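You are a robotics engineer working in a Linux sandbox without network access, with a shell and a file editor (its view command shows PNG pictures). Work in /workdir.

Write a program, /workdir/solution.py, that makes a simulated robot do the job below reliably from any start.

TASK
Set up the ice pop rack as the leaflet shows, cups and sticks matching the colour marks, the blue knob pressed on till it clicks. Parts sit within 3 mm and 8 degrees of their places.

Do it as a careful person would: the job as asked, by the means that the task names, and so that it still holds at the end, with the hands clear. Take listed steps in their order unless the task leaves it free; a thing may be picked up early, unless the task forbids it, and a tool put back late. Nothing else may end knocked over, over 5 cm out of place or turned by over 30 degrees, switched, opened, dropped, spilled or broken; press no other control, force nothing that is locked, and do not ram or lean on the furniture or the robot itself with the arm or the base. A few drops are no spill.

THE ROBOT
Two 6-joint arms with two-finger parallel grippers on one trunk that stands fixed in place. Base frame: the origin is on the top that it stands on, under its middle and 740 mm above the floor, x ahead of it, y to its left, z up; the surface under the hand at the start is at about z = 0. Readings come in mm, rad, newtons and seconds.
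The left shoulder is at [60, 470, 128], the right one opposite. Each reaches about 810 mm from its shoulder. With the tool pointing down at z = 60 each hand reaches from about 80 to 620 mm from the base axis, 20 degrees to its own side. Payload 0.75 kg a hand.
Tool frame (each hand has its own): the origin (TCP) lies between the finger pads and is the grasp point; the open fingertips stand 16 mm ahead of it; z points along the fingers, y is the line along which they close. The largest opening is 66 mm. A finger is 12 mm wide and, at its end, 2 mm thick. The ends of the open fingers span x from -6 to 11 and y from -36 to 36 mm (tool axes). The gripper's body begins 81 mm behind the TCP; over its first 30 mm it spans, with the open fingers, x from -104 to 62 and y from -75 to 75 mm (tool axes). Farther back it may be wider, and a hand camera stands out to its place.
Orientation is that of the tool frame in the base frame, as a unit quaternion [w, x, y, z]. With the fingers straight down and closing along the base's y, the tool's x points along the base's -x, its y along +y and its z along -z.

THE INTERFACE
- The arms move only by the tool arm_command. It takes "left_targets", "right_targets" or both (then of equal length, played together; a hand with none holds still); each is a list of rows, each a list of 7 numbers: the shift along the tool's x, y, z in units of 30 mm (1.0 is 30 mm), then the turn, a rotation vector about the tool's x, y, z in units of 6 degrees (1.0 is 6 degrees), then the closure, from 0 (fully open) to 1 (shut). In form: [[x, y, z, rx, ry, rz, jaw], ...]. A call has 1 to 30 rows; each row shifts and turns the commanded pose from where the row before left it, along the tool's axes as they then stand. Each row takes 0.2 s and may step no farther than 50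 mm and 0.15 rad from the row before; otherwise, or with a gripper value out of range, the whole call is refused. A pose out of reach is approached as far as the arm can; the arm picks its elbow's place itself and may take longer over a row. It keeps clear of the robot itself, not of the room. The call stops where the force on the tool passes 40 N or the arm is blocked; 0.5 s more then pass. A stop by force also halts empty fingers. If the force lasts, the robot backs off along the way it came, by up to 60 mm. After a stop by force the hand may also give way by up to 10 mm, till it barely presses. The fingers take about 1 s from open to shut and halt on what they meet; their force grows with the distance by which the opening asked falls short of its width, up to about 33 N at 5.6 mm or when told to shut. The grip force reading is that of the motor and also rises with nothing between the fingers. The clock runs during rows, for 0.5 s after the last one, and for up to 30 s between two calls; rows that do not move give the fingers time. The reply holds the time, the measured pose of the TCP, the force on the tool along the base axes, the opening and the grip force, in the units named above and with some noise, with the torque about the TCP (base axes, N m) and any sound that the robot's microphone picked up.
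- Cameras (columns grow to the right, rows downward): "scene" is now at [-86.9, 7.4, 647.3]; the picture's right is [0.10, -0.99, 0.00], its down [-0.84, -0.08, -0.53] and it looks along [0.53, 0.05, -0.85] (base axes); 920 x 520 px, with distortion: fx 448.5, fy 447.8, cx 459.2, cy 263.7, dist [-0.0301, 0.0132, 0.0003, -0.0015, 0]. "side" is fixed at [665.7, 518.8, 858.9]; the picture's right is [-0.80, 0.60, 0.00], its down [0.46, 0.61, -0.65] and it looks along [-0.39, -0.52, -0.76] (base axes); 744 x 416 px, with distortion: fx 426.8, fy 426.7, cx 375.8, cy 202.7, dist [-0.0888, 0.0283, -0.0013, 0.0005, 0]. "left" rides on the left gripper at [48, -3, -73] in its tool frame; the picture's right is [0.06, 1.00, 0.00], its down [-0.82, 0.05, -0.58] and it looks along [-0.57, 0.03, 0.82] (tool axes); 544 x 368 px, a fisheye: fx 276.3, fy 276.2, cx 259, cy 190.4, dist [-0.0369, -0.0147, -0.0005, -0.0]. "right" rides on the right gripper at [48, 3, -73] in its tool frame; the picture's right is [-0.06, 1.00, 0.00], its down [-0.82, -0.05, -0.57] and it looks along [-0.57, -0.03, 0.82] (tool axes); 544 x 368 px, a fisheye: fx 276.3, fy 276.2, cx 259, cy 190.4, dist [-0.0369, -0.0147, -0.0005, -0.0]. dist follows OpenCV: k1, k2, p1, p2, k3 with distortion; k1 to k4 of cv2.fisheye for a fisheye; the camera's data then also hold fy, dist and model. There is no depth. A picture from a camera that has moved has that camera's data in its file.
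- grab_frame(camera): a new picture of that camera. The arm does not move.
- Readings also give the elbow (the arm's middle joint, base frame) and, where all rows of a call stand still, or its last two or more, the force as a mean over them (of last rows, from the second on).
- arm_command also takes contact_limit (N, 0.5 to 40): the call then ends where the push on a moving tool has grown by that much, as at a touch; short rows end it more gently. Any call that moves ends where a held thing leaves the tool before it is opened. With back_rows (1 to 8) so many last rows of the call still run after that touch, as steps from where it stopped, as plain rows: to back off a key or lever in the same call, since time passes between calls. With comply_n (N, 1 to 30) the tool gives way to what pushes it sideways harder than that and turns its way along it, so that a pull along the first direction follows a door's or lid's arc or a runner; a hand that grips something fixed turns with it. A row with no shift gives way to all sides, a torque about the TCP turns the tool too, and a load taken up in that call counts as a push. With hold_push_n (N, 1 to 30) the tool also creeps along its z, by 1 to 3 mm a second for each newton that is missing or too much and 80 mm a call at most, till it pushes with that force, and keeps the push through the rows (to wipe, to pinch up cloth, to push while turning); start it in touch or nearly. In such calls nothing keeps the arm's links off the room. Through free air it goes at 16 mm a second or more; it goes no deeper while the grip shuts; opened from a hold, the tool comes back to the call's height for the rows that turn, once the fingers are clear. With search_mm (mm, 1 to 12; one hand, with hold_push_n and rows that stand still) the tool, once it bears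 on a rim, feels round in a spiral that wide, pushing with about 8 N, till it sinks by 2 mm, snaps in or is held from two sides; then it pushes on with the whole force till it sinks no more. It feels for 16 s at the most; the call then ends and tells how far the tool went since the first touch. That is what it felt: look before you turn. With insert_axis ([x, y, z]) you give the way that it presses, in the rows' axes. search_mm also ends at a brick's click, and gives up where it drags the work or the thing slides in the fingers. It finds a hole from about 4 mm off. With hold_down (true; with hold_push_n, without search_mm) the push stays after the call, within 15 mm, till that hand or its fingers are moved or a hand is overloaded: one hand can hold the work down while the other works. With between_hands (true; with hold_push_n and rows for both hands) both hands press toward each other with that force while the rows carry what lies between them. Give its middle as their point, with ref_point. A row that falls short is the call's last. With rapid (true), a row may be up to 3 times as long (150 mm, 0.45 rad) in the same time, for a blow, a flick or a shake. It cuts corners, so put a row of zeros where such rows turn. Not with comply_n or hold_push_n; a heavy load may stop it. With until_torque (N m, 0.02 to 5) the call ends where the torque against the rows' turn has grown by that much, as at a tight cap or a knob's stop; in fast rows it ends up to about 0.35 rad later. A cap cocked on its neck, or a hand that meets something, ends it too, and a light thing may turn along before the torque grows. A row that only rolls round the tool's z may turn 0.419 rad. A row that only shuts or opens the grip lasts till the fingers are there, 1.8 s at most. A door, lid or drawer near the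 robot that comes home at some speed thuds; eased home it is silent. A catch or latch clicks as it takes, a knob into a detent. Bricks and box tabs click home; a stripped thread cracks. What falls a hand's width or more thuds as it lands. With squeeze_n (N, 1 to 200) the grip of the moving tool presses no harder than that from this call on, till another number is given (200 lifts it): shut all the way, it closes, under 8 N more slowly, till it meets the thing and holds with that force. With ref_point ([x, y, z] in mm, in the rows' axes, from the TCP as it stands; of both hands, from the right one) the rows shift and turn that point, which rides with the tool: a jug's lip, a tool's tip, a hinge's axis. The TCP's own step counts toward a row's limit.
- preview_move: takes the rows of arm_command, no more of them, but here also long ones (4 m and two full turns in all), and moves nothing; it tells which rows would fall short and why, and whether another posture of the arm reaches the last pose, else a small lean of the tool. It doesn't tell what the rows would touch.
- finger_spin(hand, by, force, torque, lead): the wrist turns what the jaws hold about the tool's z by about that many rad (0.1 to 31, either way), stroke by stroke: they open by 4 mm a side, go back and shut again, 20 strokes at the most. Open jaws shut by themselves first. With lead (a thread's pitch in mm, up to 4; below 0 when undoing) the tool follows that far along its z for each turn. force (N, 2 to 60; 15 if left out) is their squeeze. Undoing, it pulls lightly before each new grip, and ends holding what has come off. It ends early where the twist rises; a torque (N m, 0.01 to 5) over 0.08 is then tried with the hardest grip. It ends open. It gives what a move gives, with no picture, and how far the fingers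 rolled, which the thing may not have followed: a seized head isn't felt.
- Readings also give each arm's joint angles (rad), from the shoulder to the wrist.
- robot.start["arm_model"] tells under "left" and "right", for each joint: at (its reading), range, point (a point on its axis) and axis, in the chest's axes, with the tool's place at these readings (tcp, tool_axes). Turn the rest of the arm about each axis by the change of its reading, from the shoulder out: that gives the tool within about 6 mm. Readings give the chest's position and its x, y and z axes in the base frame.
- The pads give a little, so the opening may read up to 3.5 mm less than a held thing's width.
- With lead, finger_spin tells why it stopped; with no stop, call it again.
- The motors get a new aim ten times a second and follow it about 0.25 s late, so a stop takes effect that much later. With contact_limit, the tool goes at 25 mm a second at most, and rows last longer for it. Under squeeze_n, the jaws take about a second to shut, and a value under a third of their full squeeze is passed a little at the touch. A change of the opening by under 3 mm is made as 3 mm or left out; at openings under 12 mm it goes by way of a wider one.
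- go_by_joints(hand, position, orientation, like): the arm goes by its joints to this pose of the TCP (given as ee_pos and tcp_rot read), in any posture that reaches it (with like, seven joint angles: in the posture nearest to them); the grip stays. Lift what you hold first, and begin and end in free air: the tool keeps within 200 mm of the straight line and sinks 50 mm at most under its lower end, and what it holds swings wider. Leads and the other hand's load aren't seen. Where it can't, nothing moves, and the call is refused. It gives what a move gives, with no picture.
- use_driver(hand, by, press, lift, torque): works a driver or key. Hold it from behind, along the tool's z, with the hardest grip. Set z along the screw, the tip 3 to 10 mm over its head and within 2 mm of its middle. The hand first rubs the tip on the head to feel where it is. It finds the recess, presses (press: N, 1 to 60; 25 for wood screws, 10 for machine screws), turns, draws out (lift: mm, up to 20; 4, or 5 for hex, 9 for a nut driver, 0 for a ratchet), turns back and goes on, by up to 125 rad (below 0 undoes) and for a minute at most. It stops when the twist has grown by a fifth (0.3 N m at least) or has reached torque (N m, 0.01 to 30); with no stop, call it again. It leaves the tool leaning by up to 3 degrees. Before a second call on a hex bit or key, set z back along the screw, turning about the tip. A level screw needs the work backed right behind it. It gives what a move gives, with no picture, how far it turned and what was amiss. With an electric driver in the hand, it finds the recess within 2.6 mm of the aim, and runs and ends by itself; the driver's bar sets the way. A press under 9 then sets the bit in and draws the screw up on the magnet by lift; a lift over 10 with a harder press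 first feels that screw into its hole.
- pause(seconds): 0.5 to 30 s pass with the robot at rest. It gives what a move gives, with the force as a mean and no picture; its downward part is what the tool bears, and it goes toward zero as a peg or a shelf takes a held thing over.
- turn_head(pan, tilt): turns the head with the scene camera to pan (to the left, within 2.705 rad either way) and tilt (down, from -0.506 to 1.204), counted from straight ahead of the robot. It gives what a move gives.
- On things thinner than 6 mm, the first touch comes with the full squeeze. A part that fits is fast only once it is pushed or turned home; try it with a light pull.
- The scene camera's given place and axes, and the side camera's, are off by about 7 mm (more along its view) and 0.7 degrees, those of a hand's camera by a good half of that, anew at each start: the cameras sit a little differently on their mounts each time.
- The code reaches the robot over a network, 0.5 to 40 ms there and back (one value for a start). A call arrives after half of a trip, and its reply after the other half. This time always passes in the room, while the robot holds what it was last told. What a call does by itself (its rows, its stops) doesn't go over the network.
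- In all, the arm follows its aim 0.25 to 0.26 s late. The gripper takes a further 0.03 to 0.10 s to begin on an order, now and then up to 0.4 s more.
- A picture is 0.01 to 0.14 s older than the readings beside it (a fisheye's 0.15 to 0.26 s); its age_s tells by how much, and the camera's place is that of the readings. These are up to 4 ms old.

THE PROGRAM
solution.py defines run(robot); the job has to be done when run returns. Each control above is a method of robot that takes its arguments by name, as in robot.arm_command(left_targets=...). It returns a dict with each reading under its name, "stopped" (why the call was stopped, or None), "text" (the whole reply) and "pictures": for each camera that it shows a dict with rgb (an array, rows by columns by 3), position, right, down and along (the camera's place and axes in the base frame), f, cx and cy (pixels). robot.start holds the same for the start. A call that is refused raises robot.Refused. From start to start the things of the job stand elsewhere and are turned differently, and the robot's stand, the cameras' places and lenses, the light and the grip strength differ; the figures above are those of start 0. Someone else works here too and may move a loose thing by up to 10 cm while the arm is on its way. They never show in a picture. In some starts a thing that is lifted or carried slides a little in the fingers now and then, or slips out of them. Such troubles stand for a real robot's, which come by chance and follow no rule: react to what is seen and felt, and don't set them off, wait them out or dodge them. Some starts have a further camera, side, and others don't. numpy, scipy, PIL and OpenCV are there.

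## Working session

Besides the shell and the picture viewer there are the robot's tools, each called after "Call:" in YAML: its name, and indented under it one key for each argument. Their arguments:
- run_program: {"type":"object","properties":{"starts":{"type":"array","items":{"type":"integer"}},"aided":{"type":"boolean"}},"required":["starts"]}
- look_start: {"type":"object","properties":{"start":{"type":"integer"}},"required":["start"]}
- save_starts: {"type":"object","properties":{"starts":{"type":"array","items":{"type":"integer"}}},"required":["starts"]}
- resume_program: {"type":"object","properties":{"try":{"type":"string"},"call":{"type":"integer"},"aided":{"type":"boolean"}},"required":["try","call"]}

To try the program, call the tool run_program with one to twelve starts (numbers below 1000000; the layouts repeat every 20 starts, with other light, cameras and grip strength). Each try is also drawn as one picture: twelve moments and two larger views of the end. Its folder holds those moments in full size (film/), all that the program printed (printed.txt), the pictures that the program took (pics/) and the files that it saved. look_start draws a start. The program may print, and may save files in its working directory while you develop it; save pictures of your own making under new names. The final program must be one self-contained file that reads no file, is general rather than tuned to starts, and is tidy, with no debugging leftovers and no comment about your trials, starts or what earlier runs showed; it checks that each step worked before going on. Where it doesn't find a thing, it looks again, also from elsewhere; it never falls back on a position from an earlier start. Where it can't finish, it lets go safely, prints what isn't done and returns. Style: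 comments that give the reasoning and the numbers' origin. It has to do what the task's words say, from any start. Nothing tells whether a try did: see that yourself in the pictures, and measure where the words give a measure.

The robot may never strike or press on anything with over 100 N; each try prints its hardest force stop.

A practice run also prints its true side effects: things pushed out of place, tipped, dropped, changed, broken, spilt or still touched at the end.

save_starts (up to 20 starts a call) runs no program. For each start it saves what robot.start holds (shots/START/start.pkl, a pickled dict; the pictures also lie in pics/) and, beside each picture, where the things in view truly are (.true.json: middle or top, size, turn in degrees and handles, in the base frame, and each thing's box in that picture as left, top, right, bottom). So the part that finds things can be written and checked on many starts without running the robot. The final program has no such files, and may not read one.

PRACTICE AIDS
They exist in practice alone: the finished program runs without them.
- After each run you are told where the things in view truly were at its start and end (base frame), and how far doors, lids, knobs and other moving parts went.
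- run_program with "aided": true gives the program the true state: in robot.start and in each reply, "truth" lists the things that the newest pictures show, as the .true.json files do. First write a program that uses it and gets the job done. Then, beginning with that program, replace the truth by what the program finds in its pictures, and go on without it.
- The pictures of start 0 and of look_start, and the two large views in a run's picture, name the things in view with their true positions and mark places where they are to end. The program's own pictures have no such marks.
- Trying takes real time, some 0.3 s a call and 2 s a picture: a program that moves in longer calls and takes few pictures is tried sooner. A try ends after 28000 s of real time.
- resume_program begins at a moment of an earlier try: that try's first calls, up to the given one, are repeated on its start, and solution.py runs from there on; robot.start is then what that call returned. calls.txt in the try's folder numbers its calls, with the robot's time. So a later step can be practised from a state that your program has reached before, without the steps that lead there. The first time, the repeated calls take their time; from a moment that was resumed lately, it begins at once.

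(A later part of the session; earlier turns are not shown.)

```bash
cd /workdir; ls src dev runs; wc -l src/*
```

```text
dev:
basic.py
build.py
e1.py
ed.py
flt.py
geo.py
grab.py
hooks.py
kin0.py
leads.py
lib.py
m1.py
m10.py
m11.py
m12.py
m13.py
m14.py
m15.py
m16.py
m17.py
m2.py
m3.py
m4.py
m5.py
m6.py
m7.py
m8.py
m9.py
m_aim.py
m_aim2.py
m_col.py
m_col2.py
obs3.pkl
replay.py
sh.py
state.py
t_drop.py
t_grip.py
t_grips.py
t_hover.py
t_plan.py
t_survey.py
util.py
x_dip.py

runs:
002_start0
003_start1
004_start15
005_start1
006_start1
007_start1
008_start1
009_start1
010_start1
011_start1
011_start15
012_start15
013_start0
013_start13
013_start16
013_start3
013_start4
013_start5
013_start6
013_start7
014_start10
014_start11
014_start12
014_start14
014_start16
014_start17
014_start18
014_start19
014_start2
014_start3
014_start8
014_start9
015_start16

src:
00_head.py
10_geometry.py
20_shapes.py
25_parts.py
27_body.py
30_view.py
40_fit.py
50_world.py
60_arm.py
70_plan.py
80_job.py
    13 src/00_head.py
    78 src/10_geometry.py
   120 src/20_shapes.py
    91 src/25_parts.py
   105 src/27_body.py
   145 src/30_view.py
   181 src/40_fit.py
   267 src/50_world.py
   206 src/60_arm.py
   231 src/70_plan.py
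   519 src/80_job.py
  1956 total
```

```bash
cd /workdir; cat src/00_head* src/10_geometry* src/20_shapes* src/25_parts*
```

```text
"""Set up the ice pop rack."""
import collections
import contextlib
import functools
import itertools

import cv2
import numpy as np
from numpy.linalg import norm
from scipy.optimize import least_squares
from scipy.spatial import ConvexHull
from scipy.spatial.transform import Rotation

# ---------------------------------------------------------------- geometry
# Poses are 4 x 4 matrices, lengths mm, angles rad.

DEG = np.pi / 180
UP = np.array([0.0, 0.0, 1.0])


def rot_x(a):
    c, s = np.cos(a), np.sin(a)
    return np.array([[1, 0, 0], [0, c, -s], [0, s, c]])


def rot_y(a):
    c, s = np.cos(a), np.sin(a)
    return np.array([[c, 0, s], [0, 1, 0], [-s, 0, c]])


def rot_z(a):
    c, s = np.cos(a), np.sin(a)
    return np.array([[c, -s, 0], [s, c, 0], [0, 0, 1]])


def pose(p=(0, 0, 0), R=None):
    T = np.eye(4)
    T[:3, 3] = p
    if R is not None:
        T[:3, :3] = R
    return T


def inv(T):
    return pose(-T[:3, :3].T @ T[:3, 3], T[:3, :3].T)


def apply(T, points):
    return np.asarray(points, float) @ T[:3, :3].T + T[:3, 3]


def shifted(T, by):
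    return pose(T[:3, 3] + by, T[:3, :3])


def nudge(d):
    """The pose of a shift d[:3] with a rotation vector d[3:]."""
    return pose(d[:3], cv2.Rodrigues(np.array(d[3:6], float))[0])


def as_nudge(T):
    return np.r_[T[:3, 3], Rotation.from_matrix(T[:3, :3]).as_rotvec()]


def gap(A, B):
    """Distance and angle between two poses."""
    d = as_nudge(inv(A) @ B)
    return norm(d[:3]), norm(d[3:])


def between(A, B, share):
    return A @ nudge(share * as_nudge(inv(A) @ B))


def unit(v):
    v = np.asarray(v, float)
    return v / np.maximum(norm(v, axis=-1, keepdims=True), 1e-12)


def wrap(a, period=2 * np.pi):
    return (a + period / 2) % period - period / 2


def heading(v):
    return np.arctan2(v[1], v[0])


def tilt(T):
    return np.arccos(np.clip(T[2, 2], -1, 1))


# ---------------------------------------------------------------- shapes

def box(x0, x1, y0, y1, z0, z1):
    return np.array(list(itertools.product((x0, x1), (y0, y1), (z0, z1))), float)


def taper(*levels):
    """Corners of stacked centred rectangles, each given as (z, size along x, size along y)."""
    return np.array([[i * a / 2, j * b / 2, z] for z, a, b in levels for i in (-1, 1) for j in (-1, 1)], float)


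def turned(*levels, at=(0, 0), sides=32):
    """Corners of a turned body, each level given as (z, radius)."""
    a = np.arange(sides) * 2 * np.pi / sides
    return np.vstack([np.c_[at[0] + r * np.cos(a), at[1] + r * np.sin(a), np.full(sides, z)] for z, r in levels])


def rounded(corners, radius):
    """Corners of the convex body that reaches `radius` beyond the given one on all sides."""
    ball = turned(*[(radius * np.sin(a), radius * np.cos(a)) for a in np.arange(-90, 91, 30) * DEG], sides=12)
    points = (corners[:, None] + ball).reshape(-1, 3).round(6)
    return points[ConvexHull(points).vertices]


def pierced_plate(width, length, z0, z1, holes):
    """Boxes that make up a plate with a row of holes, each given as (y, size along x, size along y)."""
    boxes, y0 = [], -length / 2
    for y, a, b in sorted(holes):
        boxes += [box(-width / 2, width / 2, y0, y - b / 2, z0, z1),
                  box(-width / 2, -a / 2, y - b / 2, y + b / 2, z0, z1),
                  box(a / 2, width / 2, y - b / 2, y + b / 2, z0, z1)]
        y0 = y + b / 2
    return boxes + [box(-width / 2, width / 2, y0, length / 2, z0, z1)]


class Shape:
    """A union of convex pieces, with points along its edges to be matched with pictures."""

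    def __init__(self, pieces, spacing=4.0):
        self.pieces = pieces
        self.corners = np.vstack(pieces)
        hulls = [ConvexHull(p) for p in pieces]
        planes = [np.unique(h.equations.round(5), axis=0) for h in hulls]
        self.planes = np.vstack(planes)
        self.first = np.cumsum([0] + [len(p) for p in planes[:-1]])
        self.middle = (self.corners.min(0) + self.corners.max(0)) / 2
        self.half = self.corners.max(0) - self.middle
        self.radius = norm(self.corners - self.middle, axis=1).max()
        rows = []
        for k, hull in enumerate(hulls):
            for f, neighbours in enumerate(hull.neighbors):
                for opposite, g in enumerate(neighbours):
                    n1, n2 = hull.equations[f, :3], hull.equations[g, :3]
                    if f < g and n1 @ n2 < 0.9999:
                        a, b = hull.points[np.delete(hull.simplices[f], opposite)]
                        count = max(1, round(norm(b - a) / spacing))
                        rows += [np.r_[a + (b - a) * (i + 0.5) / count, (b - a) / count, n1, n2, k]
                                 for i in range(count)]
        rows = np.array(rows)
        # An edge that touches another piece is only a seam of the model.
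        others = self.piece_distances(rows[:, :3])
        others[np.arange(len(rows)), rows[:, 12].astype(int)] = np.inf
        self.piece_probes = [np.vstack([p, rows[rows[:, 12] == k][::3, :3]]) for k, p in enumerate(pieces)]
        self.rows = rows
        self.keep(others.min(1) > 0.02)
        self.probes = np.vstack([self.corners, self.points])

    def keep(self, chosen):
        self.rows = self.rows[chosen]
        self.points, self.steps, self.face1, self.face2 = (self.rows[:, i:i + 3] for i in (0, 3, 6, 9))
        self.sharp = (self.face1 * self.face2).sum(1) < 0.5
        self.outward = self.face1 + self.face2

    def piece_distances(self, points):
        return np.maximum.reduceat(points @ self.planes[:, :3].T + self.planes[:, 3], self.first, axis=1)

    def distance(self, points):
        """A lower bound of each point's distance from the shape; negative inside."""
        return self.piece_distances(points).min(1)

    def ray_entry(self, eye, rays):
        """For each ray and piece, the multiple of the ray at which it enters; inf for a miss."""
        slope = rays @ self.planes[:, :3].T
        slope[np.abs(slope) < 1e-9] = 1e-9
        t = -(self.planes[:, :3] @ eye + self.planes[:, 3]) / slope
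        enter = np.maximum.reduceat(np.where(slope < 0, t, 0), self.first, axis=1)
        leave = np.minimum.reduceat(np.where(slope > 0, t, np.inf), self.first, axis=1)
        return np.where(enter < leave, enter, np.inf)

    def hides(self, eye, points):
        rays = points - eye
        return self.ray_entry(eye, rays).min(1) < 1 - 0.6 / norm(rays, axis=1)

    def edges_seen_from(self, eye):
        """Indices of the edge points that show from there, and which of them lie on an outline."""
        front1 = ((eye - self.points) * self.face1).sum(1) > 0
        front2 = ((eye - self.points) * self.face2).sum(1) > 0
        outline = front1 != front2
        index = np.flatnonzero(outline | (self.sharp & front1))
        index = index[~self.hides(eye, self.points[index] + 0.05 * self.outward[index])]
        return index, outline[index]


def clearance(bodies, others, enough=30.0):
    """The least distance between two lists of (shape, pose), up to `enough`; negative where they overlap.
    Convex pieces can only meet where an edge of one meets the other, so points along the edges tell."""
    least = enough
    middles = np.array([B[:3, :3] @ b.middle + B[:3, 3] for b, B in others]).reshape(-1, 3)
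    radii = np.array([b.radius for b, _ in others])
    for a, A in bodies:
        for k in np.flatnonzero(norm(middles - apply(A, a.middle), axis=1) < radii + a.radius + least):
            b, B = others[k]
            for one, two, T in ((a, b, inv(B) @ A), (b, a, inv(A) @ B)):
                points = apply(T, one.probes)
                points = points[(np.abs(points - two.middle) < two.half + max(least, 0)).all(1)]
                if len(points):
                    least = min(least, two.distance(points).min())
    return least


# ---------------------------------------------------------------- the things of the job
# All sizes were measured in close pictures. A thing's frame lies in the middle of its top, with z up,
# x across the rack (away from the robot) and y along it.

SLOTS = (108, 70, 32, -32, -70, -108)   # y of the rack's and the guide's slots, from the robot's left
DECK = 74.0                             # height of the rack's deck


class Kind:
    """A kind of thing. `shape` has the edges that pictures show, `hull` is the plainer body used for outlines
    and clearances. `lies` lists the ways it can come to rest as (turn from upright, how unlikely that is);
    `spins` is the number of turns about z that leave it the same."""

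    def __init__(self, name, pieces, hull=None, lies=((np.eye(3), 0),), spins=2, spacing=3.0):
        self.name, self.lies, self.spins = name, lies, spins
        self.shape = Shape(pieces, spacing)
        self.hull = Shape(hull or pieces, 2 * spacing)

    def alike(self, T):
        """All the poses in which the thing looks as it does in T."""
        return [T @ pose(R=rot_z(2 * np.pi * i / self.spins)) for i in range(self.spins)]

    def nearest(self, T, other):
        """T spun about its own z so as to match the other pose best."""
        turn = heading(T[:3, :3].T @ other[:3, 0])
        return T @ pose(R=rot_z(turn if self.spins > 2 else turn - wrap(turn, 2 * np.pi / self.spins)))

    def resting(self, R, xy, level=0.0):
        """The pose turned by R with the middle over xy and the lowest point on that level."""
        T = pose(R=R)
        return shifted(T, np.r_[xy - apply(T, self.hull.middle)[:2], level - apply(T, self.hull.corners)[:, 2].min()])


def rack_pieces(sides):
    return (pierced_plate(68.2, 291.6, -4.2, 0, [(y, 45.9, 26) for y in SLOTS])
            + [box(-44.2, 44.2, -169.1, 169.1, -DECK, 3 - DECK)]
            + [box(-33.4, 33.4, s * 142, s * 145.8, 3 - DECK, -4.2) for s in (-1, 1)]
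            + [turned((0, 4), (top - 5, 4), (top, 2.2), at=(0, y), sides=sides)
               for y, top in ((0, 32), (134, 27.6), (-134, 27.6))]
            + [box(-34.7, -34.1, y - 14, y + 14, -14.2, 0) for y in SLOTS])


def rest_pieces(length, height, holes):
    return (pierced_plate(64.5, length, -6, 0, holes)
            + [box(-37.5, 37.5, s * length / 2, s * (length / 2 - 10), -height, -6) for s in (-1, 1)])


CUP_BODY = taper((-12, 43, 23.5), (-74, 37, 17))
STICK_BLADE = taper((-28, 10.8, 3.3), (-79, 10.8, 3.3), (-84, 4.7, 1.5))
KNOB_CAP = turned((0, 10.8), (-0.6, 12.3), (-2.2, 13), (-9.2, 13), (-10.8, 12.3), (-11.4, 10.8), sides=24)
# A lying cup rests on its flange and foot at 83 degrees, a lying knob on its cap and stem at 72.
CUP = Kind("cup", pierced_plate(52, 32, -12, 0, [(0, 39.5, 19)]) + [CUP_BODY],
           [box(-26, 26, -16, 16, -12, 0), CUP_BODY],
           [(np.eye(3), 0), (rot_x(83 * DEG), 1), (rot_y(83 * DEG), 1), (rot_x(np.pi), 2),
            (rot_x(25 * DEG), 2), (rot_y(25 * DEG), 2)], spacing=2.0)
STICK = Kind("stick", [rounded(box(-8.8, 8.8, -2.8, 2.8, -24.8, -3.2), 3.2), STICK_BLADE],
             [box(-12, 12, -6, 6, -28, 0), STICK_BLADE],
             [(rot_x(90 * DEG), 1), (rot_y(90 * DEG), 1.5), (rot_x(60 * DEG), 2.5), (rot_x(115 * DEG), 2.5)],
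             spacing=1.5)
KNOB = Kind("knob", [KNOB_CAP, turned((-11.4, 8.4), (-26, 8.4), sides=24)],
            [turned((0, 13), (-11.4, 13), sides=12), turned((-11.4, 8.4), (-26, 8.4), sides=12)],
            [(np.eye(3), 0), (rot_x(72 * DEG), 1), (rot_x(np.pi), 1)], spins=16, spacing=1.5)
GUIDE = Kind("guide", pierced_plate(56, 292, -8, 0, [(y, 12.3, 4.4) for y in SLOTS] + [(y, 9, 9) for y in (-134, 0, 134)]),
             [box(-28, 28, -146, 146, -8, 0)])
# On the rack the guide's sides can't be told from the deck's, white on white, so it is known by the rims of its holes.
GUIDE_HOLES = Shape(GUIDE.shape.pieces, 1.5)
GUIDE_HOLES.keep((np.abs(GUIDE_HOLES.points[:, 0]) < 10) & (GUIDE_HOLES.points[:, 2] > -0.1))
GUIDE_HOLES.outward[:, 2] = 0
RACK = Kind("rack", rack_pieces(32), rack_pieces(8), spins=1)
MARK = Kind("mark", [box(-35, -34.1, -14, 14, -14.2, 0)])
CUP_REST = Kind("cup rest", rest_pieces(188, 66, [(y, 47, 27) for y in (-62, 0, 62)]))
STICK_REST = Kind("stick rest", rest_pieces(168, 62, []))
BATTENS = Kind("battens", [box(-36, 36, -95, 95, -14, 0)])
# The leaflet is an A3 board that leans back by 30 degrees on a prop; its frame lies in the middle of its foot.
BOARD = [(x + d, y, z) for x, z in ((0, 0), (148, 257)) for y in (-210, 210) for d in (0, 0.5)]
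LEAFLET = Kind("leaflet", [np.array(BOARD)], [np.array(BOARD + [(200, -210, 0), (200, 210, 0)])], spins=1, spacing=8.0)

# The places that take a part upright: {holder: [(part, y, height of the part's top over the holder's)]}.
SOCKETS = {RACK: [(CUP, y, 12) for y in SLOTS] + [(GUIDE, 0, 20)],
           GUIDE: [(STICK, y, 28) for y in SLOTS] + [(KNOB, 0, 26)],
           CUP_REST: [(CUP, y, 12) for y in (-62, 0, 62)],
           STICK_REST: [(STICK, y, 28) for y in (-52, 0, 52)]}
# How a part goes in: from what height over its seat; how well it is lined up first, along and about the base axes;
# and the play at its foot across and along the rack, which is the step between tries where it won't go in.
Entry = collections.namedtuple("Entry", "height tolerance play")
ENTRIES = {CUP: Entry(62, (1.2, 1.2, 3, 0.02, 0.02, 0.02), (4.4, 4.5)),
           GUIDE: Entry(20, (0.7, 0.7, 2, 0.012, 0.03, 0.005), (2.3, 2.3)),
           KNOB: Entry(12, (0.7, 0.7, 2, 0.03, 0.03, 0.2), (2.1, 2.1)),
           STICK: Entry(56, (1, 0.4, 3, 0.03, 0.03, 0.03), (3.8, 1.4))}
```

```bash
cd /workdir; cat src/27_body* src/30_view* src/40_fit*
```

```text
# ---------------------------------------------------------------- the robot's body
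# An arm is worked with six angles: waist, shoulder, elbow, forearm roll, wrist pitch and wrist roll.
# Its lengths and limits are those of robot.start["arm_model"]; the outer sizes were measured in pictures.

SIDES = {"left": 1, "right": -1}
UPPER_ARM, FOREARM, HAND = np.array([60.0, 0.0, 300.0]), 300.0, 199.7
LOWEST = np.array([-2.9, -1.7, 0.3, -2.6, 0.25, -3.0])   # a little inside the stops, and off the straight
HIGHEST = np.array([2.9, 1.17, 2.95, 2.6, 2.15, 3.0])    # elbow and wrist, where the arm loses a direction
WIDEST = 66.0
PAD = np.array([3.9, 0.0, 15.4])                         # the middle of the fingertips in the tool's frame


def shoulder(hand):
    return np.array([60.0, 470.0 * SIDES[hand], 128.0])


def links(hand, q):
    """Poses of the waist, the upper arm, the forearm and the tool."""
    waist = pose(shoulder(hand), rot_z(q[0]))
    upper = waist @ pose(R=rot_y(q[1]))
    fore = upper @ pose(UPPER_ARM, rot_y(q[2]) @ rot_z(q[3]))
    return waist, upper, fore, fore @ pose((0, 0, FOREARM), rot_y(q[4]) @ rot_z(q[5])) @ pose((0, 0, HAND))


def tool_at(hand, q):
    return links(hand, q)[3]


def joints_for(hand, T):
    """The elbow-up angles that put the tool at T; out of reach, the elbow comes out straight."""
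    wrist = T[:3, 3] - HAND * T[:3, 2] - shoulder(hand)
    length, bend = norm(UPPER_ARM), np.arctan2(UPPER_ARM[0], UPPER_ARM[2])
    elbow = np.arccos(np.clip((wrist @ wrist - length ** 2 - FOREARM ** 2) / (2 * length * FOREARM), -1, 1))
    lean = np.arctan2(norm(wrist[:2]), wrist[2]) - np.arctan2(FOREARM * np.sin(elbow), length + FOREARM * np.cos(elbow))
    M = (rot_z(heading(wrist)) @ rot_y(lean + elbow)).T @ T[:3, :3]
    return np.array([heading(wrist), lean - bend, elbow + bend,
                     np.arctan2(M[1, 2], M[0, 2]), np.arccos(np.clip(M[2, 2], -1, 1)), np.arctan2(M[2, 1], -M[2, 0])])


def joints_read(hand, reading):
    turn = Rotation.from_quat(np.roll(reading[hand + "_tcp_rot"], -1))
    return joints_for(hand, pose(reading[hand + "_ee_pos"], turn.as_matrix()))


def swung(hand, q, by):
    """The angles that lift the tool by about so much with the shoulder alone."""
    return q - [0, by / max(norm((tool_at(hand, q)[:3, 3] - shoulder(hand))[:2]), 250), 0, 0, 0, 0]


def leeway(q):
    """The angle left to the nearest joint limit."""
    return min((q - LOWEST).min(), (HIGHEST - q).min())


def finger(side, opening=0.0, pad=0.0):
    """A finger in the tool's frame. The fingers toe in: their tips meet first."""
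    levels = ((15.4 + pad, (-1.1 - pad, 8.9 + pad), (-pad, 1.4 + pad)),
              (-40.0, (-21.2 - pad, 19.5 + pad), (5.5 - pad, 26.7 + pad)))
    return np.array([(x, side * (y + opening / 2), z) for z, xs, ys in levels for x in xs for y in ys])


def finger_root(side, opening):
    levels = ((-38, (-22, 21), (4.5, 28)), (-50, (-27, 33), (5, 33)), (-72, (-30, 35), (7, 40)))
    return np.array([(x, side * (y + opening / 2), z) for z, xs, ys in levels for x in xs for y in ys])


@functools.cache
def fingers(opening, pad=0.0):
    return Shape([finger(s, opening, pad) for s in (-1, 1)] + [finger_root(s, opening) for s in (-1, 1)], 5)


def finger_blade(side):
    """A shut finger with only those edges that the real one has."""
    shape = Shape([finger(side)], 3)
    shape.keep(shape.points[:, 2] > -38)
    return shape


FINGER_BLADES = {s: finger_blade(s) for s in (-1, 1)}
# The rail, the motor and wrist, the unused camera on its bracket, and the hand camera; each 4 mm too big.
PALM = Shape([box(-36, 29, -79, 79, -115, -72), box(-42, 42, -44, 44, -235, -111),
              box(-108, -30, -26, 26, -135, -74), box(25, 66, -12, 12, -100, -62)], 12)
WAIST_BODY = Shape([box(-45, 45, -62, 62, -50, 40)], 20)
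UPPER_BODY = Shape([box(-28, 28, -45, 45, 0, 270), box(-28, 90, -45, 45, 255, 335)], 20)
FOREARM_BODY = Shape([box(-30, 30, -45, 45, -25, 325)], 20)
# The arms' feet with their supply boxes, and the head's pole, which leans back.
STAND = Shape([p for y in (-470, 470) for p in (turned((0, 112), (22, 112), at=(60, y), sides=8),
                                               turned((22, 78), (85, 66), at=(60, y), sides=8),
                                               box(-170, -20, y - 60, y + 60, 0, 65))]
              + [turned((0, 54), (25, 54), (70, 40), sides=12),
                 np.vstack([box(-28, 28, -24, 24, 50, 51), box(-135, -100, -18, 18, 500, 501)])], 12)


def camera_mount(hand):
    """The hand camera's nominal pose in the tool's frame, as the task gives it."""
    s = SIDES[hand]
    return pose([47.8, -2.85 * s, -73.3], Rotation.from_euler("xyz", [-35.05, 0, 90 - 3.45 * s], degrees=True).as_matrix())


def arm_bodies(hand, q, opening):
    """The arm as (shape, pose) pairs, from the fingers inward."""
    waist, upper, fore, tool = links(hand, q)
    return [(fingers(round(opening)), tool), (PALM, tool), (FOREARM_BODY, fore), (UPPER_BODY, upper), (WAIST_BODY, waist)]


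# ---------------------------------------------------------------- pictures

# Colours as log(red / green), log(blue / green), sampled from white-balanced pictures.
# Each runs from nearly grey, where it glints, to deep in the shade.
COLOURS = {"table": [(-0.47, -0.06), (-0.7, -0.05), (-0.36, -0.15)],
           "pale": [(-0.16, -0.04), (-0.06, -0.11)],
           "wood": [(0.05, -0.33), (0.14, -0.45), (0.25, -0.52)],
           "red": [(0.2, -0.07), (0.45, -0.08), (0.7, -0.3), (0.9, -0.13), (1.6, -0.15)],
           "yellow": [(-0.12, -0.66), (0.03, -0.8), (0.1, -1.3), (0.15, -2.2)],
           "green": [(-0.48, -0.38), (-0.62, -0.48), (-0.9, -0.73), (-1.3, -1.0), (-0.5, -0.9), (-0.6, -1.4)],
           "blue": [(-0.38, 0.26), (-0.5, 0.35), (-0.9, 0.7)]}
POP_COLOURS = ("red", "yellow", "green")


def colour_tables():
    """Each colour's share of a pixel, on a grid of the two logarithms from -2.56 to 2.56 in steps of 0.04."""
    grid = np.stack(np.meshgrid(*2 * [np.arange(-64, 64) * 0.04], indexing="ij"), -1)
    near = np.array([np.exp(-norm(grid[:, :, None] - samples, axis=-1).min(-1) / 0.05) for samples in COLOURS.values()])
    return dict(zip(COLOURS, (near / near.sum(0)).astype(np.float32)))


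COLOUR_TABLES = colour_tables()


class View:
    """One picture, its lens, and the pose of its camera (x right, y down, z ahead).
    `covers` lists the robot's own bodies, which may hide things."""

    def __init__(self, picture, covers=()):
        self.picture, self.covers = picture, list(covers)
        self.rgb = np.ascontiguousarray(picture["rgb"])
        self.height, self.width = self.rgb.shape[:2]
        self.focal = np.array([picture["f"], picture.get("fy", picture["f"])], float)
        self.centre = np.array([picture["cx"], picture["cy"]], float)
        self.dist = np.array(picture.get("dist", np.zeros(5)), float)
        self.fisheye = picture.get("model") == "fisheye"
        axes = np.column_stack([picture[k] for k in ("right", "down", "along")])
        self.T = pose(picture["position"], Rotation.from_matrix(axes).as_matrix())
        self.tone = cv2.GaussianBlur(self.rgb.astype(np.float32), (0, 0), 0.6)
        v, u = np.indices((self.height, self.width))
        # A fisheye's picture is black from 285 pixels off its centre on.
        self.clear = np.hypot(u - self.centre[0], v - self.centre[1]) < (278 if self.fisheye else np.inf)
        # The blue-green table fills much of each picture and serves as the white balance.
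        r, g, b = cv2.split(self.tone + 2)
        cast = [1.15, 1, 0.92]
        for _ in range(2):
            red, blue = r / g / cast[0], b / g / cast[2]
            self.table = (red < 0.75) & (red > 0.45) & (blue > 0.85) & (blue < 1.2) & (g > 40)
            if self.table.mean() > 0.03:
                cast = [np.median((r / g)[self.table]) / 0.62, 1, np.median((b / g)[self.table]) / 0.95]
        balanced = self.tone / np.float32(cast)
        balanced[(np.minimum(r, g) > 235) & (b < 0.8 * g)] = (250, 240, 80)   # yellow that is burnt out
        logs = np.log(balanced + 6)
        self.hue = tuple(np.clip((logs[..., c] - logs[..., 1]) / 0.04 + 64.5, 0, 127).astype(np.uint8) for c in (0, 2))
        self.paints = {}

    def robot(self):
        return grown(self.silhouette(self.covers), 1)

    def ground(self):
        """For every fourth pixel, the point at the table's level that it looks at."""
        pixels = np.stack(np.meshgrid(np.arange(1.5, self.width, 4), np.arange(1.5, self.height, 4)), -1)
        return self.on_level(pixels, 0).reshape(*pixels.shape[:2], 3)

    def paint(self, colour):
        """How much each pixel has of a colour, from 0 to 1."""
        if colour not in self.paints:
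            light = np.clip(self.tone.max(2) / 35 - 1.3, 0, 1)   # the robot is grey too, but dark
            share = 1 - light if colour == "dark" else COLOUR_TABLES[colour][self.hue]
            self.paints[colour] = share * self.clear * (light if colour == "pale" else 1)
        return self.paints[colour]

    def lens(self, points):
        """Pixels of points in the camera's frame."""
        x, y, z = np.moveaxis(points, -1, 0)
        k = self.dist
        if self.fisheye:
            r = np.hypot(x, y) + 1e-9
            a = np.minimum(np.arctan2(r, z), 1.5)
            s = a * a
            scale = a * (1 + s * (k[0] + s * (k[1] + s * (k[2] + s * k[3])))) / r
            flat = [x * scale, y * scale]
        else:
            x, y = x / np.maximum(z, 1e-3), y / np.maximum(z, 1e-3)
            s = np.minimum(x * x + y * y, 4)
            scale = 1 + s * (k[0] + s * (k[1] + s * k[4]))
            flat = [x * scale + 2 * k[2] * x * y + k[3] * (s + 2 * x * x),
                    y * scale + 2 * k[3] * x * y + k[2] * (s + 2 * y * y)]
        return np.stack(flat, -1) * self.focal + self.centre

    def pixels(self, points):
        return self.lens(apply(inv(self.T), points))

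    def rays(self, pixels):
        """Unit directions in the base frame."""
        flat = (np.asarray(pixels, float).reshape(-1, 2) - self.centre) / self.focal
        k = self.dist
        if self.fisheye:
            r = a = norm(flat, axis=1) + 1e-9
            for _ in range(8):
                s = a * a
                a = r / (1 + s * (k[0] + s * (k[1] + s * (k[2] + s * k[3]))))
            own = np.c_[flat * (np.sin(a) / r)[:, None], np.cos(a)]
        else:
            own = unit(np.c_[cv2.undistortPoints(flat[:, None], np.eye(3), k)[:, 0], np.ones(len(flat))])
        return own @ self.T[:3, :3].T

    def on_level(self, pixels, z):
        rays = self.rays(pixels)
        return self.T[:3, 3] + rays * ((z - self.T[2, 3]) / np.minimum(rays[:, 2:], -1e-3))

    def scale(self, point):
        """Pixels to a mm at a point."""
        own = apply(inv(self.T), point)
        return self.focal[0] / max(norm(own) if self.fisheye else own[2], 20)

    def silhouette(self, bodies):
        """A mask of the pixels that a list of (shape, pose) takes up."""
        mask = np.zeros((self.height, self.width), np.uint8)
        for shape, T in bodies:
            for points in shape.piece_probes:
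                own = apply(inv(self.T) @ T, points)
                own = own[own[:, 2] > 0.3 * norm(own, axis=1)]
                if len(own) > 2:
                    cv2.fillConvexPoly(mask, cv2.convexHull((self.lens(own) * 4).astype(np.int32)), 1, shift=2)
        return mask

    def shows(self, pixels, margin=2):
        u, v = np.moveaxis(pixels, -1, 0)
        inside = (u > margin) & (v > margin) & (u < self.width - 1 - margin) & (v < self.height - 1 - margin)
        return inside & self.clear[v.round().astype(int) * inside, u.round().astype(int) * inside]


def grown(mask, pixels):
    return cv2.dilate(mask.astype(np.uint8), np.ones((2 * pixels + 1,) * 2, np.uint8)) > 0


def sample(image, pixels):
    """Bilinear values of an image at an (n, m, 2) array of pixels."""
    pixels = pixels.astype(np.float32)
    return cv2.remap(image, pixels[..., 0], pixels[..., 1], cv2.INTER_LINEAR, borderMode=cv2.BORDER_REPLICATE)


# ---------------------------------------------------------------- fitting shapes to pictures

# A shape as a picture should show it: `seen` and the poses in `covers` are in the camera's frame.
Sight = collections.namedtuple("Sight", "view shape seen covers colour")


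def sight(view, shape, T, covers=(), colour=None, camera=None):
    """A sight from poses in the base frame. The covers stay put in the picture if another camera pose is tried."""
    back = inv(view.T)
    return Sight(view, shape, (back if camera is None else inv(camera)) @ T, [(s, back @ C) for s, C in covers], colour)


class Edges:
    """The edge points of a shape that a picture should show, and the picture's edges within `reach` pixels of each."""

    def __init__(self, sight, reach):
        view, shape, seen, covers, colour = sight
        index, outline = shape.edges_seen_from(inv(seen)[:3, 3])
        there = apply(seen, shape.points[index])
        keep = view.shows(view.lens(there), 4) & (there[:, 2] > 5)
        for other, T in covers:
            if keep.any():
                keep[keep] = ~other.hides(inv(T)[:3, 3], apply(inv(T), there[keep]))
        index, outline, there = index[keep], outline[keep], there[keep]
        self.view, self.points, self.outline = view, shape.points[index], outline
        self.start = view.lens(there)
        run = view.lens(there + shape.steps[index] @ seen[:3, :3].T) - self.start
        outward = view.lens(there + 0.1 * shape.outward[index] @ seen[:3, :3].T) - self.start
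        along = unit(run)
        self.normal = along[:, ::-1] * [1, -1]
        self.normal *= np.where((self.normal * outward).sum(1) < 0, -1, 1)[:, None]
        # An edge's error is alike over a dozen pixels, so that many make one measurement.
        self.worth = np.minimum(norm(run, axis=1) / 12, 1)
        steps = np.arange(-reach - 2, reach + 2.1, 0.5)
        self.peak = self.offset = np.zeros((0, len(steps) - 8))
        if not len(index):
            return
        lines = self.start[:, None] + steps[:, None] * self.normal[:, None]
        profile = sum(sample(view.tone, lines + s * along[:, None]) for s in (-1.5, 0, 1.5)) / 3
        strength = norm(profile[:, 4:-2] - profile[:, 2:-4], axis=2)
        before, here, after = strength[:, :-2], strength[:, 1:-1], strength[:, 2:]
        is_peak = (here >= before) & (here > after) & view.shows(lines[:, 4:-4])
        self.offset = steps[4:-4] + is_peak * 0.25 * (after - before) / np.maximum(2 * here - before - after, 1e-6)
        # Grain and texture give slopes of 1 to 4 grey levels a pixel, the more the brighter it is.
        faint = 2.5 + 0.025 * norm(profile[:, 4:-4], axis=2)
        self.peak = is_peak * here ** 2 / (here ** 2 + faint ** 2)
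        if shape is GUIDE_HOLES:
            # Far holes are two pixels wide. That it gets darker into a hole keeps its two rims apart.
            self.peak *= (profile[:, 5:-3] - profile[:, 3:-5]).sum(2) < 0
        elif colour:
            # An outline lies where the colour ends. Colours wash out at grazing angles, so the rest still counts a little.
            share = sample(view.paint(colour), lines)
            inside, outside = share[:, :-8], share[:, 8:]
            self.peak *= 0.25 + 0.75 * np.where(outline[:, None], inside * (1 - 0.6 * outside), np.maximum(inside, outside))

    def moved(self, seen):
        return ((self.view.lens(apply(seen, self.points)) - self.start) * self.normal).sum(1)

    def choose(self, seen, spread):
        """For each point the likeliest picture edge, and how well it agrees (0 to 1)."""
        miss = self.offset - self.moved(seen)[:, None]
        belief = self.peak * np.exp(-0.5 * (miss / spread) ** 2)
        best = np.arange(len(miss)), belief.argmax(1)
        return self.offset[best], belief[best]

    def share(self, seen):
        return self.choose(seen, 1.0)[1] @ self.worth / (self.worth.sum() + 0.5)


Fit = collections.namedtuple("Fit", "x spread shares")


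def fit(sights, spread, reaches=(8, 3), start=None):
    """Adjust numbers x till the edges of sights(x) lie on the pictures' edges. x is held to zero with the
    covariance or standard deviations `spread`. Gives x, its covariance and each sight's share of found edges."""
    spread = np.array(spread, float)
    prior = np.linalg.inv(spread) if spread.ndim == 2 else np.diag(spread ** -2.0)
    x = np.zeros(len(prior)) if start is None else np.array(start, float)
    for reach in reaches:
        sets = [Edges(s, reach) for s in sights(x)]

        def moved(x):
            return np.concatenate([e.moved(s.seen) for e, s in zip(sets, sights(x))])

        J = np.column_stack([moved(x + d) / 1e-4 for d in 1e-4 * np.eye(len(x))])
        worth = np.concatenate([e.worth for e in sets]) / 0.5 ** 2   # an edge is good to half a pixel
        for blur in np.geomspace(reach / 2, max(reach / 6, 0.8), 5):
            goal, belief = (np.concatenate(c) for c in zip(*[e.choose(s.seen, blur) for e, s in zip(sets, sights(x))]))
            weighted = J.T * worth * belief
            information = weighted @ J + prior
            x += np.linalg.solve(information, weighted @ (goal - moved(x)) - prior @ x)
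    return Fit(x, np.linalg.inv(information), [e.share(s.seen) for e, s in zip(sets, sights(x))])


def search_and_fit(sights, spread, draws=2500, tries=4):
    """Like fit, for a start that may be far off: draw x by chance, and fit the draws that meet most edges."""
    spread = np.array(spread, float)
    rng = np.random.default_rng(0)
    xs = rng.multivariate_normal(np.zeros(len(spread)), spread if spread.ndim == 2 else np.diag(spread ** 2), draws)
    xs *= rng.uniform(0.3, 1.3, (draws, 1))
    score, zero = np.zeros(draws), np.zeros(len(spread))
    nearby = [sights(d) for d in 1e-4 * np.eye(len(spread))]
    for k, s in enumerate(sights(zero)):
        e = Edges(s, 1)
        some = rng.permutation(len(e.points))[:150]
        if len(some):
            there = apply(s.seen, e.points[some])
            J = np.array([apply(other[k].seen, e.points[some]) - there for other in nearby]) / 1e-4
            pixels = s.view.lens(there + np.tensordot(xs, J, 1))
            soft = cv2.GaussianBlur(s.view.tone, (0, 0), 1.5)
            slope = norm(sample(soft, pixels + e.normal[some]) - sample(soft, pixels - e.normal[some]), axis=2)
            met = slope / (slope + 8)
            if s.colour:
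                met *= 0.3 + sample(s.view.paint(s.colour), pixels - 3 * e.normal[some])
            score += met @ e.worth[some] * len(e.points) / len(some)
    starts = [zero, *xs[np.argsort(-score)[:tries]]]
    return max((fit(sights, spread, (10, 5, 3), x) for x in starts), key=lambda f: sum(f.shares))


def varied(T, d, about):
    """T shifted by d[:3] and turned by d[3:] round its own point `about`, both in the axes that T is given in."""
    centre = apply(T, about)
    return pose(centre) @ nudge(d) @ pose(-centre) @ T


# How a shape meets a colour. In pixels: `whole` is its area, `shown` the part that is not hidden, and `gain` the
# colour that it takes in less what it lacks or leaves just outside. `quality` (up to 1) leaves out the blurred border.
Match = collections.namedtuple("Match", "whole shown gain quality")


class Patch:
    """A square of a picture on a grid of up to 81 x 81 rays: where a colour shows, and how far off the known
    things are. Pixels that are not `free` belong to another thing of that colour and tell nothing."""

    def __init__(self, view, colour, free, centre, half, covers):
        self.view, self.eye = view, view.T[:3, 3]
        self.step = max(1.0, half / 40)
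        self.size = 2 * int(half / self.step) + 1
        self.corner = centre - self.step * (self.size // 2)
        pixels = self.corner + self.step * np.stack(np.meshgrid(*2 * [np.arange(self.size)]), -1)
        self.counts = view.shows(pixels) & (sample(free.astype(np.float32), pixels) > 0.5)
        self.paint = sample(view.paint(colour), pixels) * self.counts
        self.rays = view.rays(pixels)
        self.depth = np.full((self.size, self.size), np.inf)
        for shape, T in covers:
            self.depth = np.minimum(self.depth, self.depths(shape, T))

    def depths(self, shape, T):
        to_middle = apply(T, shape.middle) - self.eye
        near = norm(np.cross(self.rays, to_middle), axis=1) < shape.radius
        depths = np.full(len(self.rays), np.inf)
        if near.any():
            depths[near] = shape.ray_entry(apply(inv(T), self.eye), self.rays[near] @ T[:3, :3]).min(1)
        return depths.reshape(self.size, self.size)

    def match(self, shape, T):
        depths = self.depths(shape, T)
        shown = (depths < self.depth + 2) & self.counts
        whole = np.isfinite(depths)
        gain = (2 * self.paint[shown] - 1).sum() - self.paint[grown(shown, 2) & ~whole].sum()
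        core = shown & ~grown(~whole | (depths > self.depth + 2), 1)
        rim = grown(shown, 3) & ~grown(whole, 1) & self.counts
        quality = self.paint[core].sum() / (core.sum() + 1) - self.paint[rim].sum() / (rim.sum() + 1)
        return Match(*self.step ** 2 * np.array([whole.sum(), shown.sum(), gain]), quality)

    def slide(self, shape, T, reach):
        """Shift the shape on its level, by up to `reach` pixels, to where its outline takes in most colour.
        Gives the gain in pixels and the pose."""
        middle = apply(T, shape.middle)
        corners = ((self.view.pixels(apply(T, shape.corners)) - self.corner) / self.step * 4).astype(np.int32)
        outline = np.zeros((self.size, self.size), np.float32)
        for piece in np.split(corners, np.cumsum([len(p) for p in shape.pieces[:-1]])):
            cv2.fillConvexPoly(outline, cv2.convexHull(piece), 1, shift=2)
        value = self.paint - (1 - self.paint) * self.counts * (self.depth > norm(middle - self.eye))
        n = max(1, int(reach / self.step))
        gain = cv2.matchTemplate(np.pad(value.astype(np.float32), n), outline, cv2.TM_CCORR)
        by = np.array(cv2.minMaxLoc(gain)[3]) - n
        there = self.view.on_level(self.view.pixels(middle) + by * self.step, middle[2])[0]
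        return gain.max() * self.step ** 2, shifted(T, there - middle)
```

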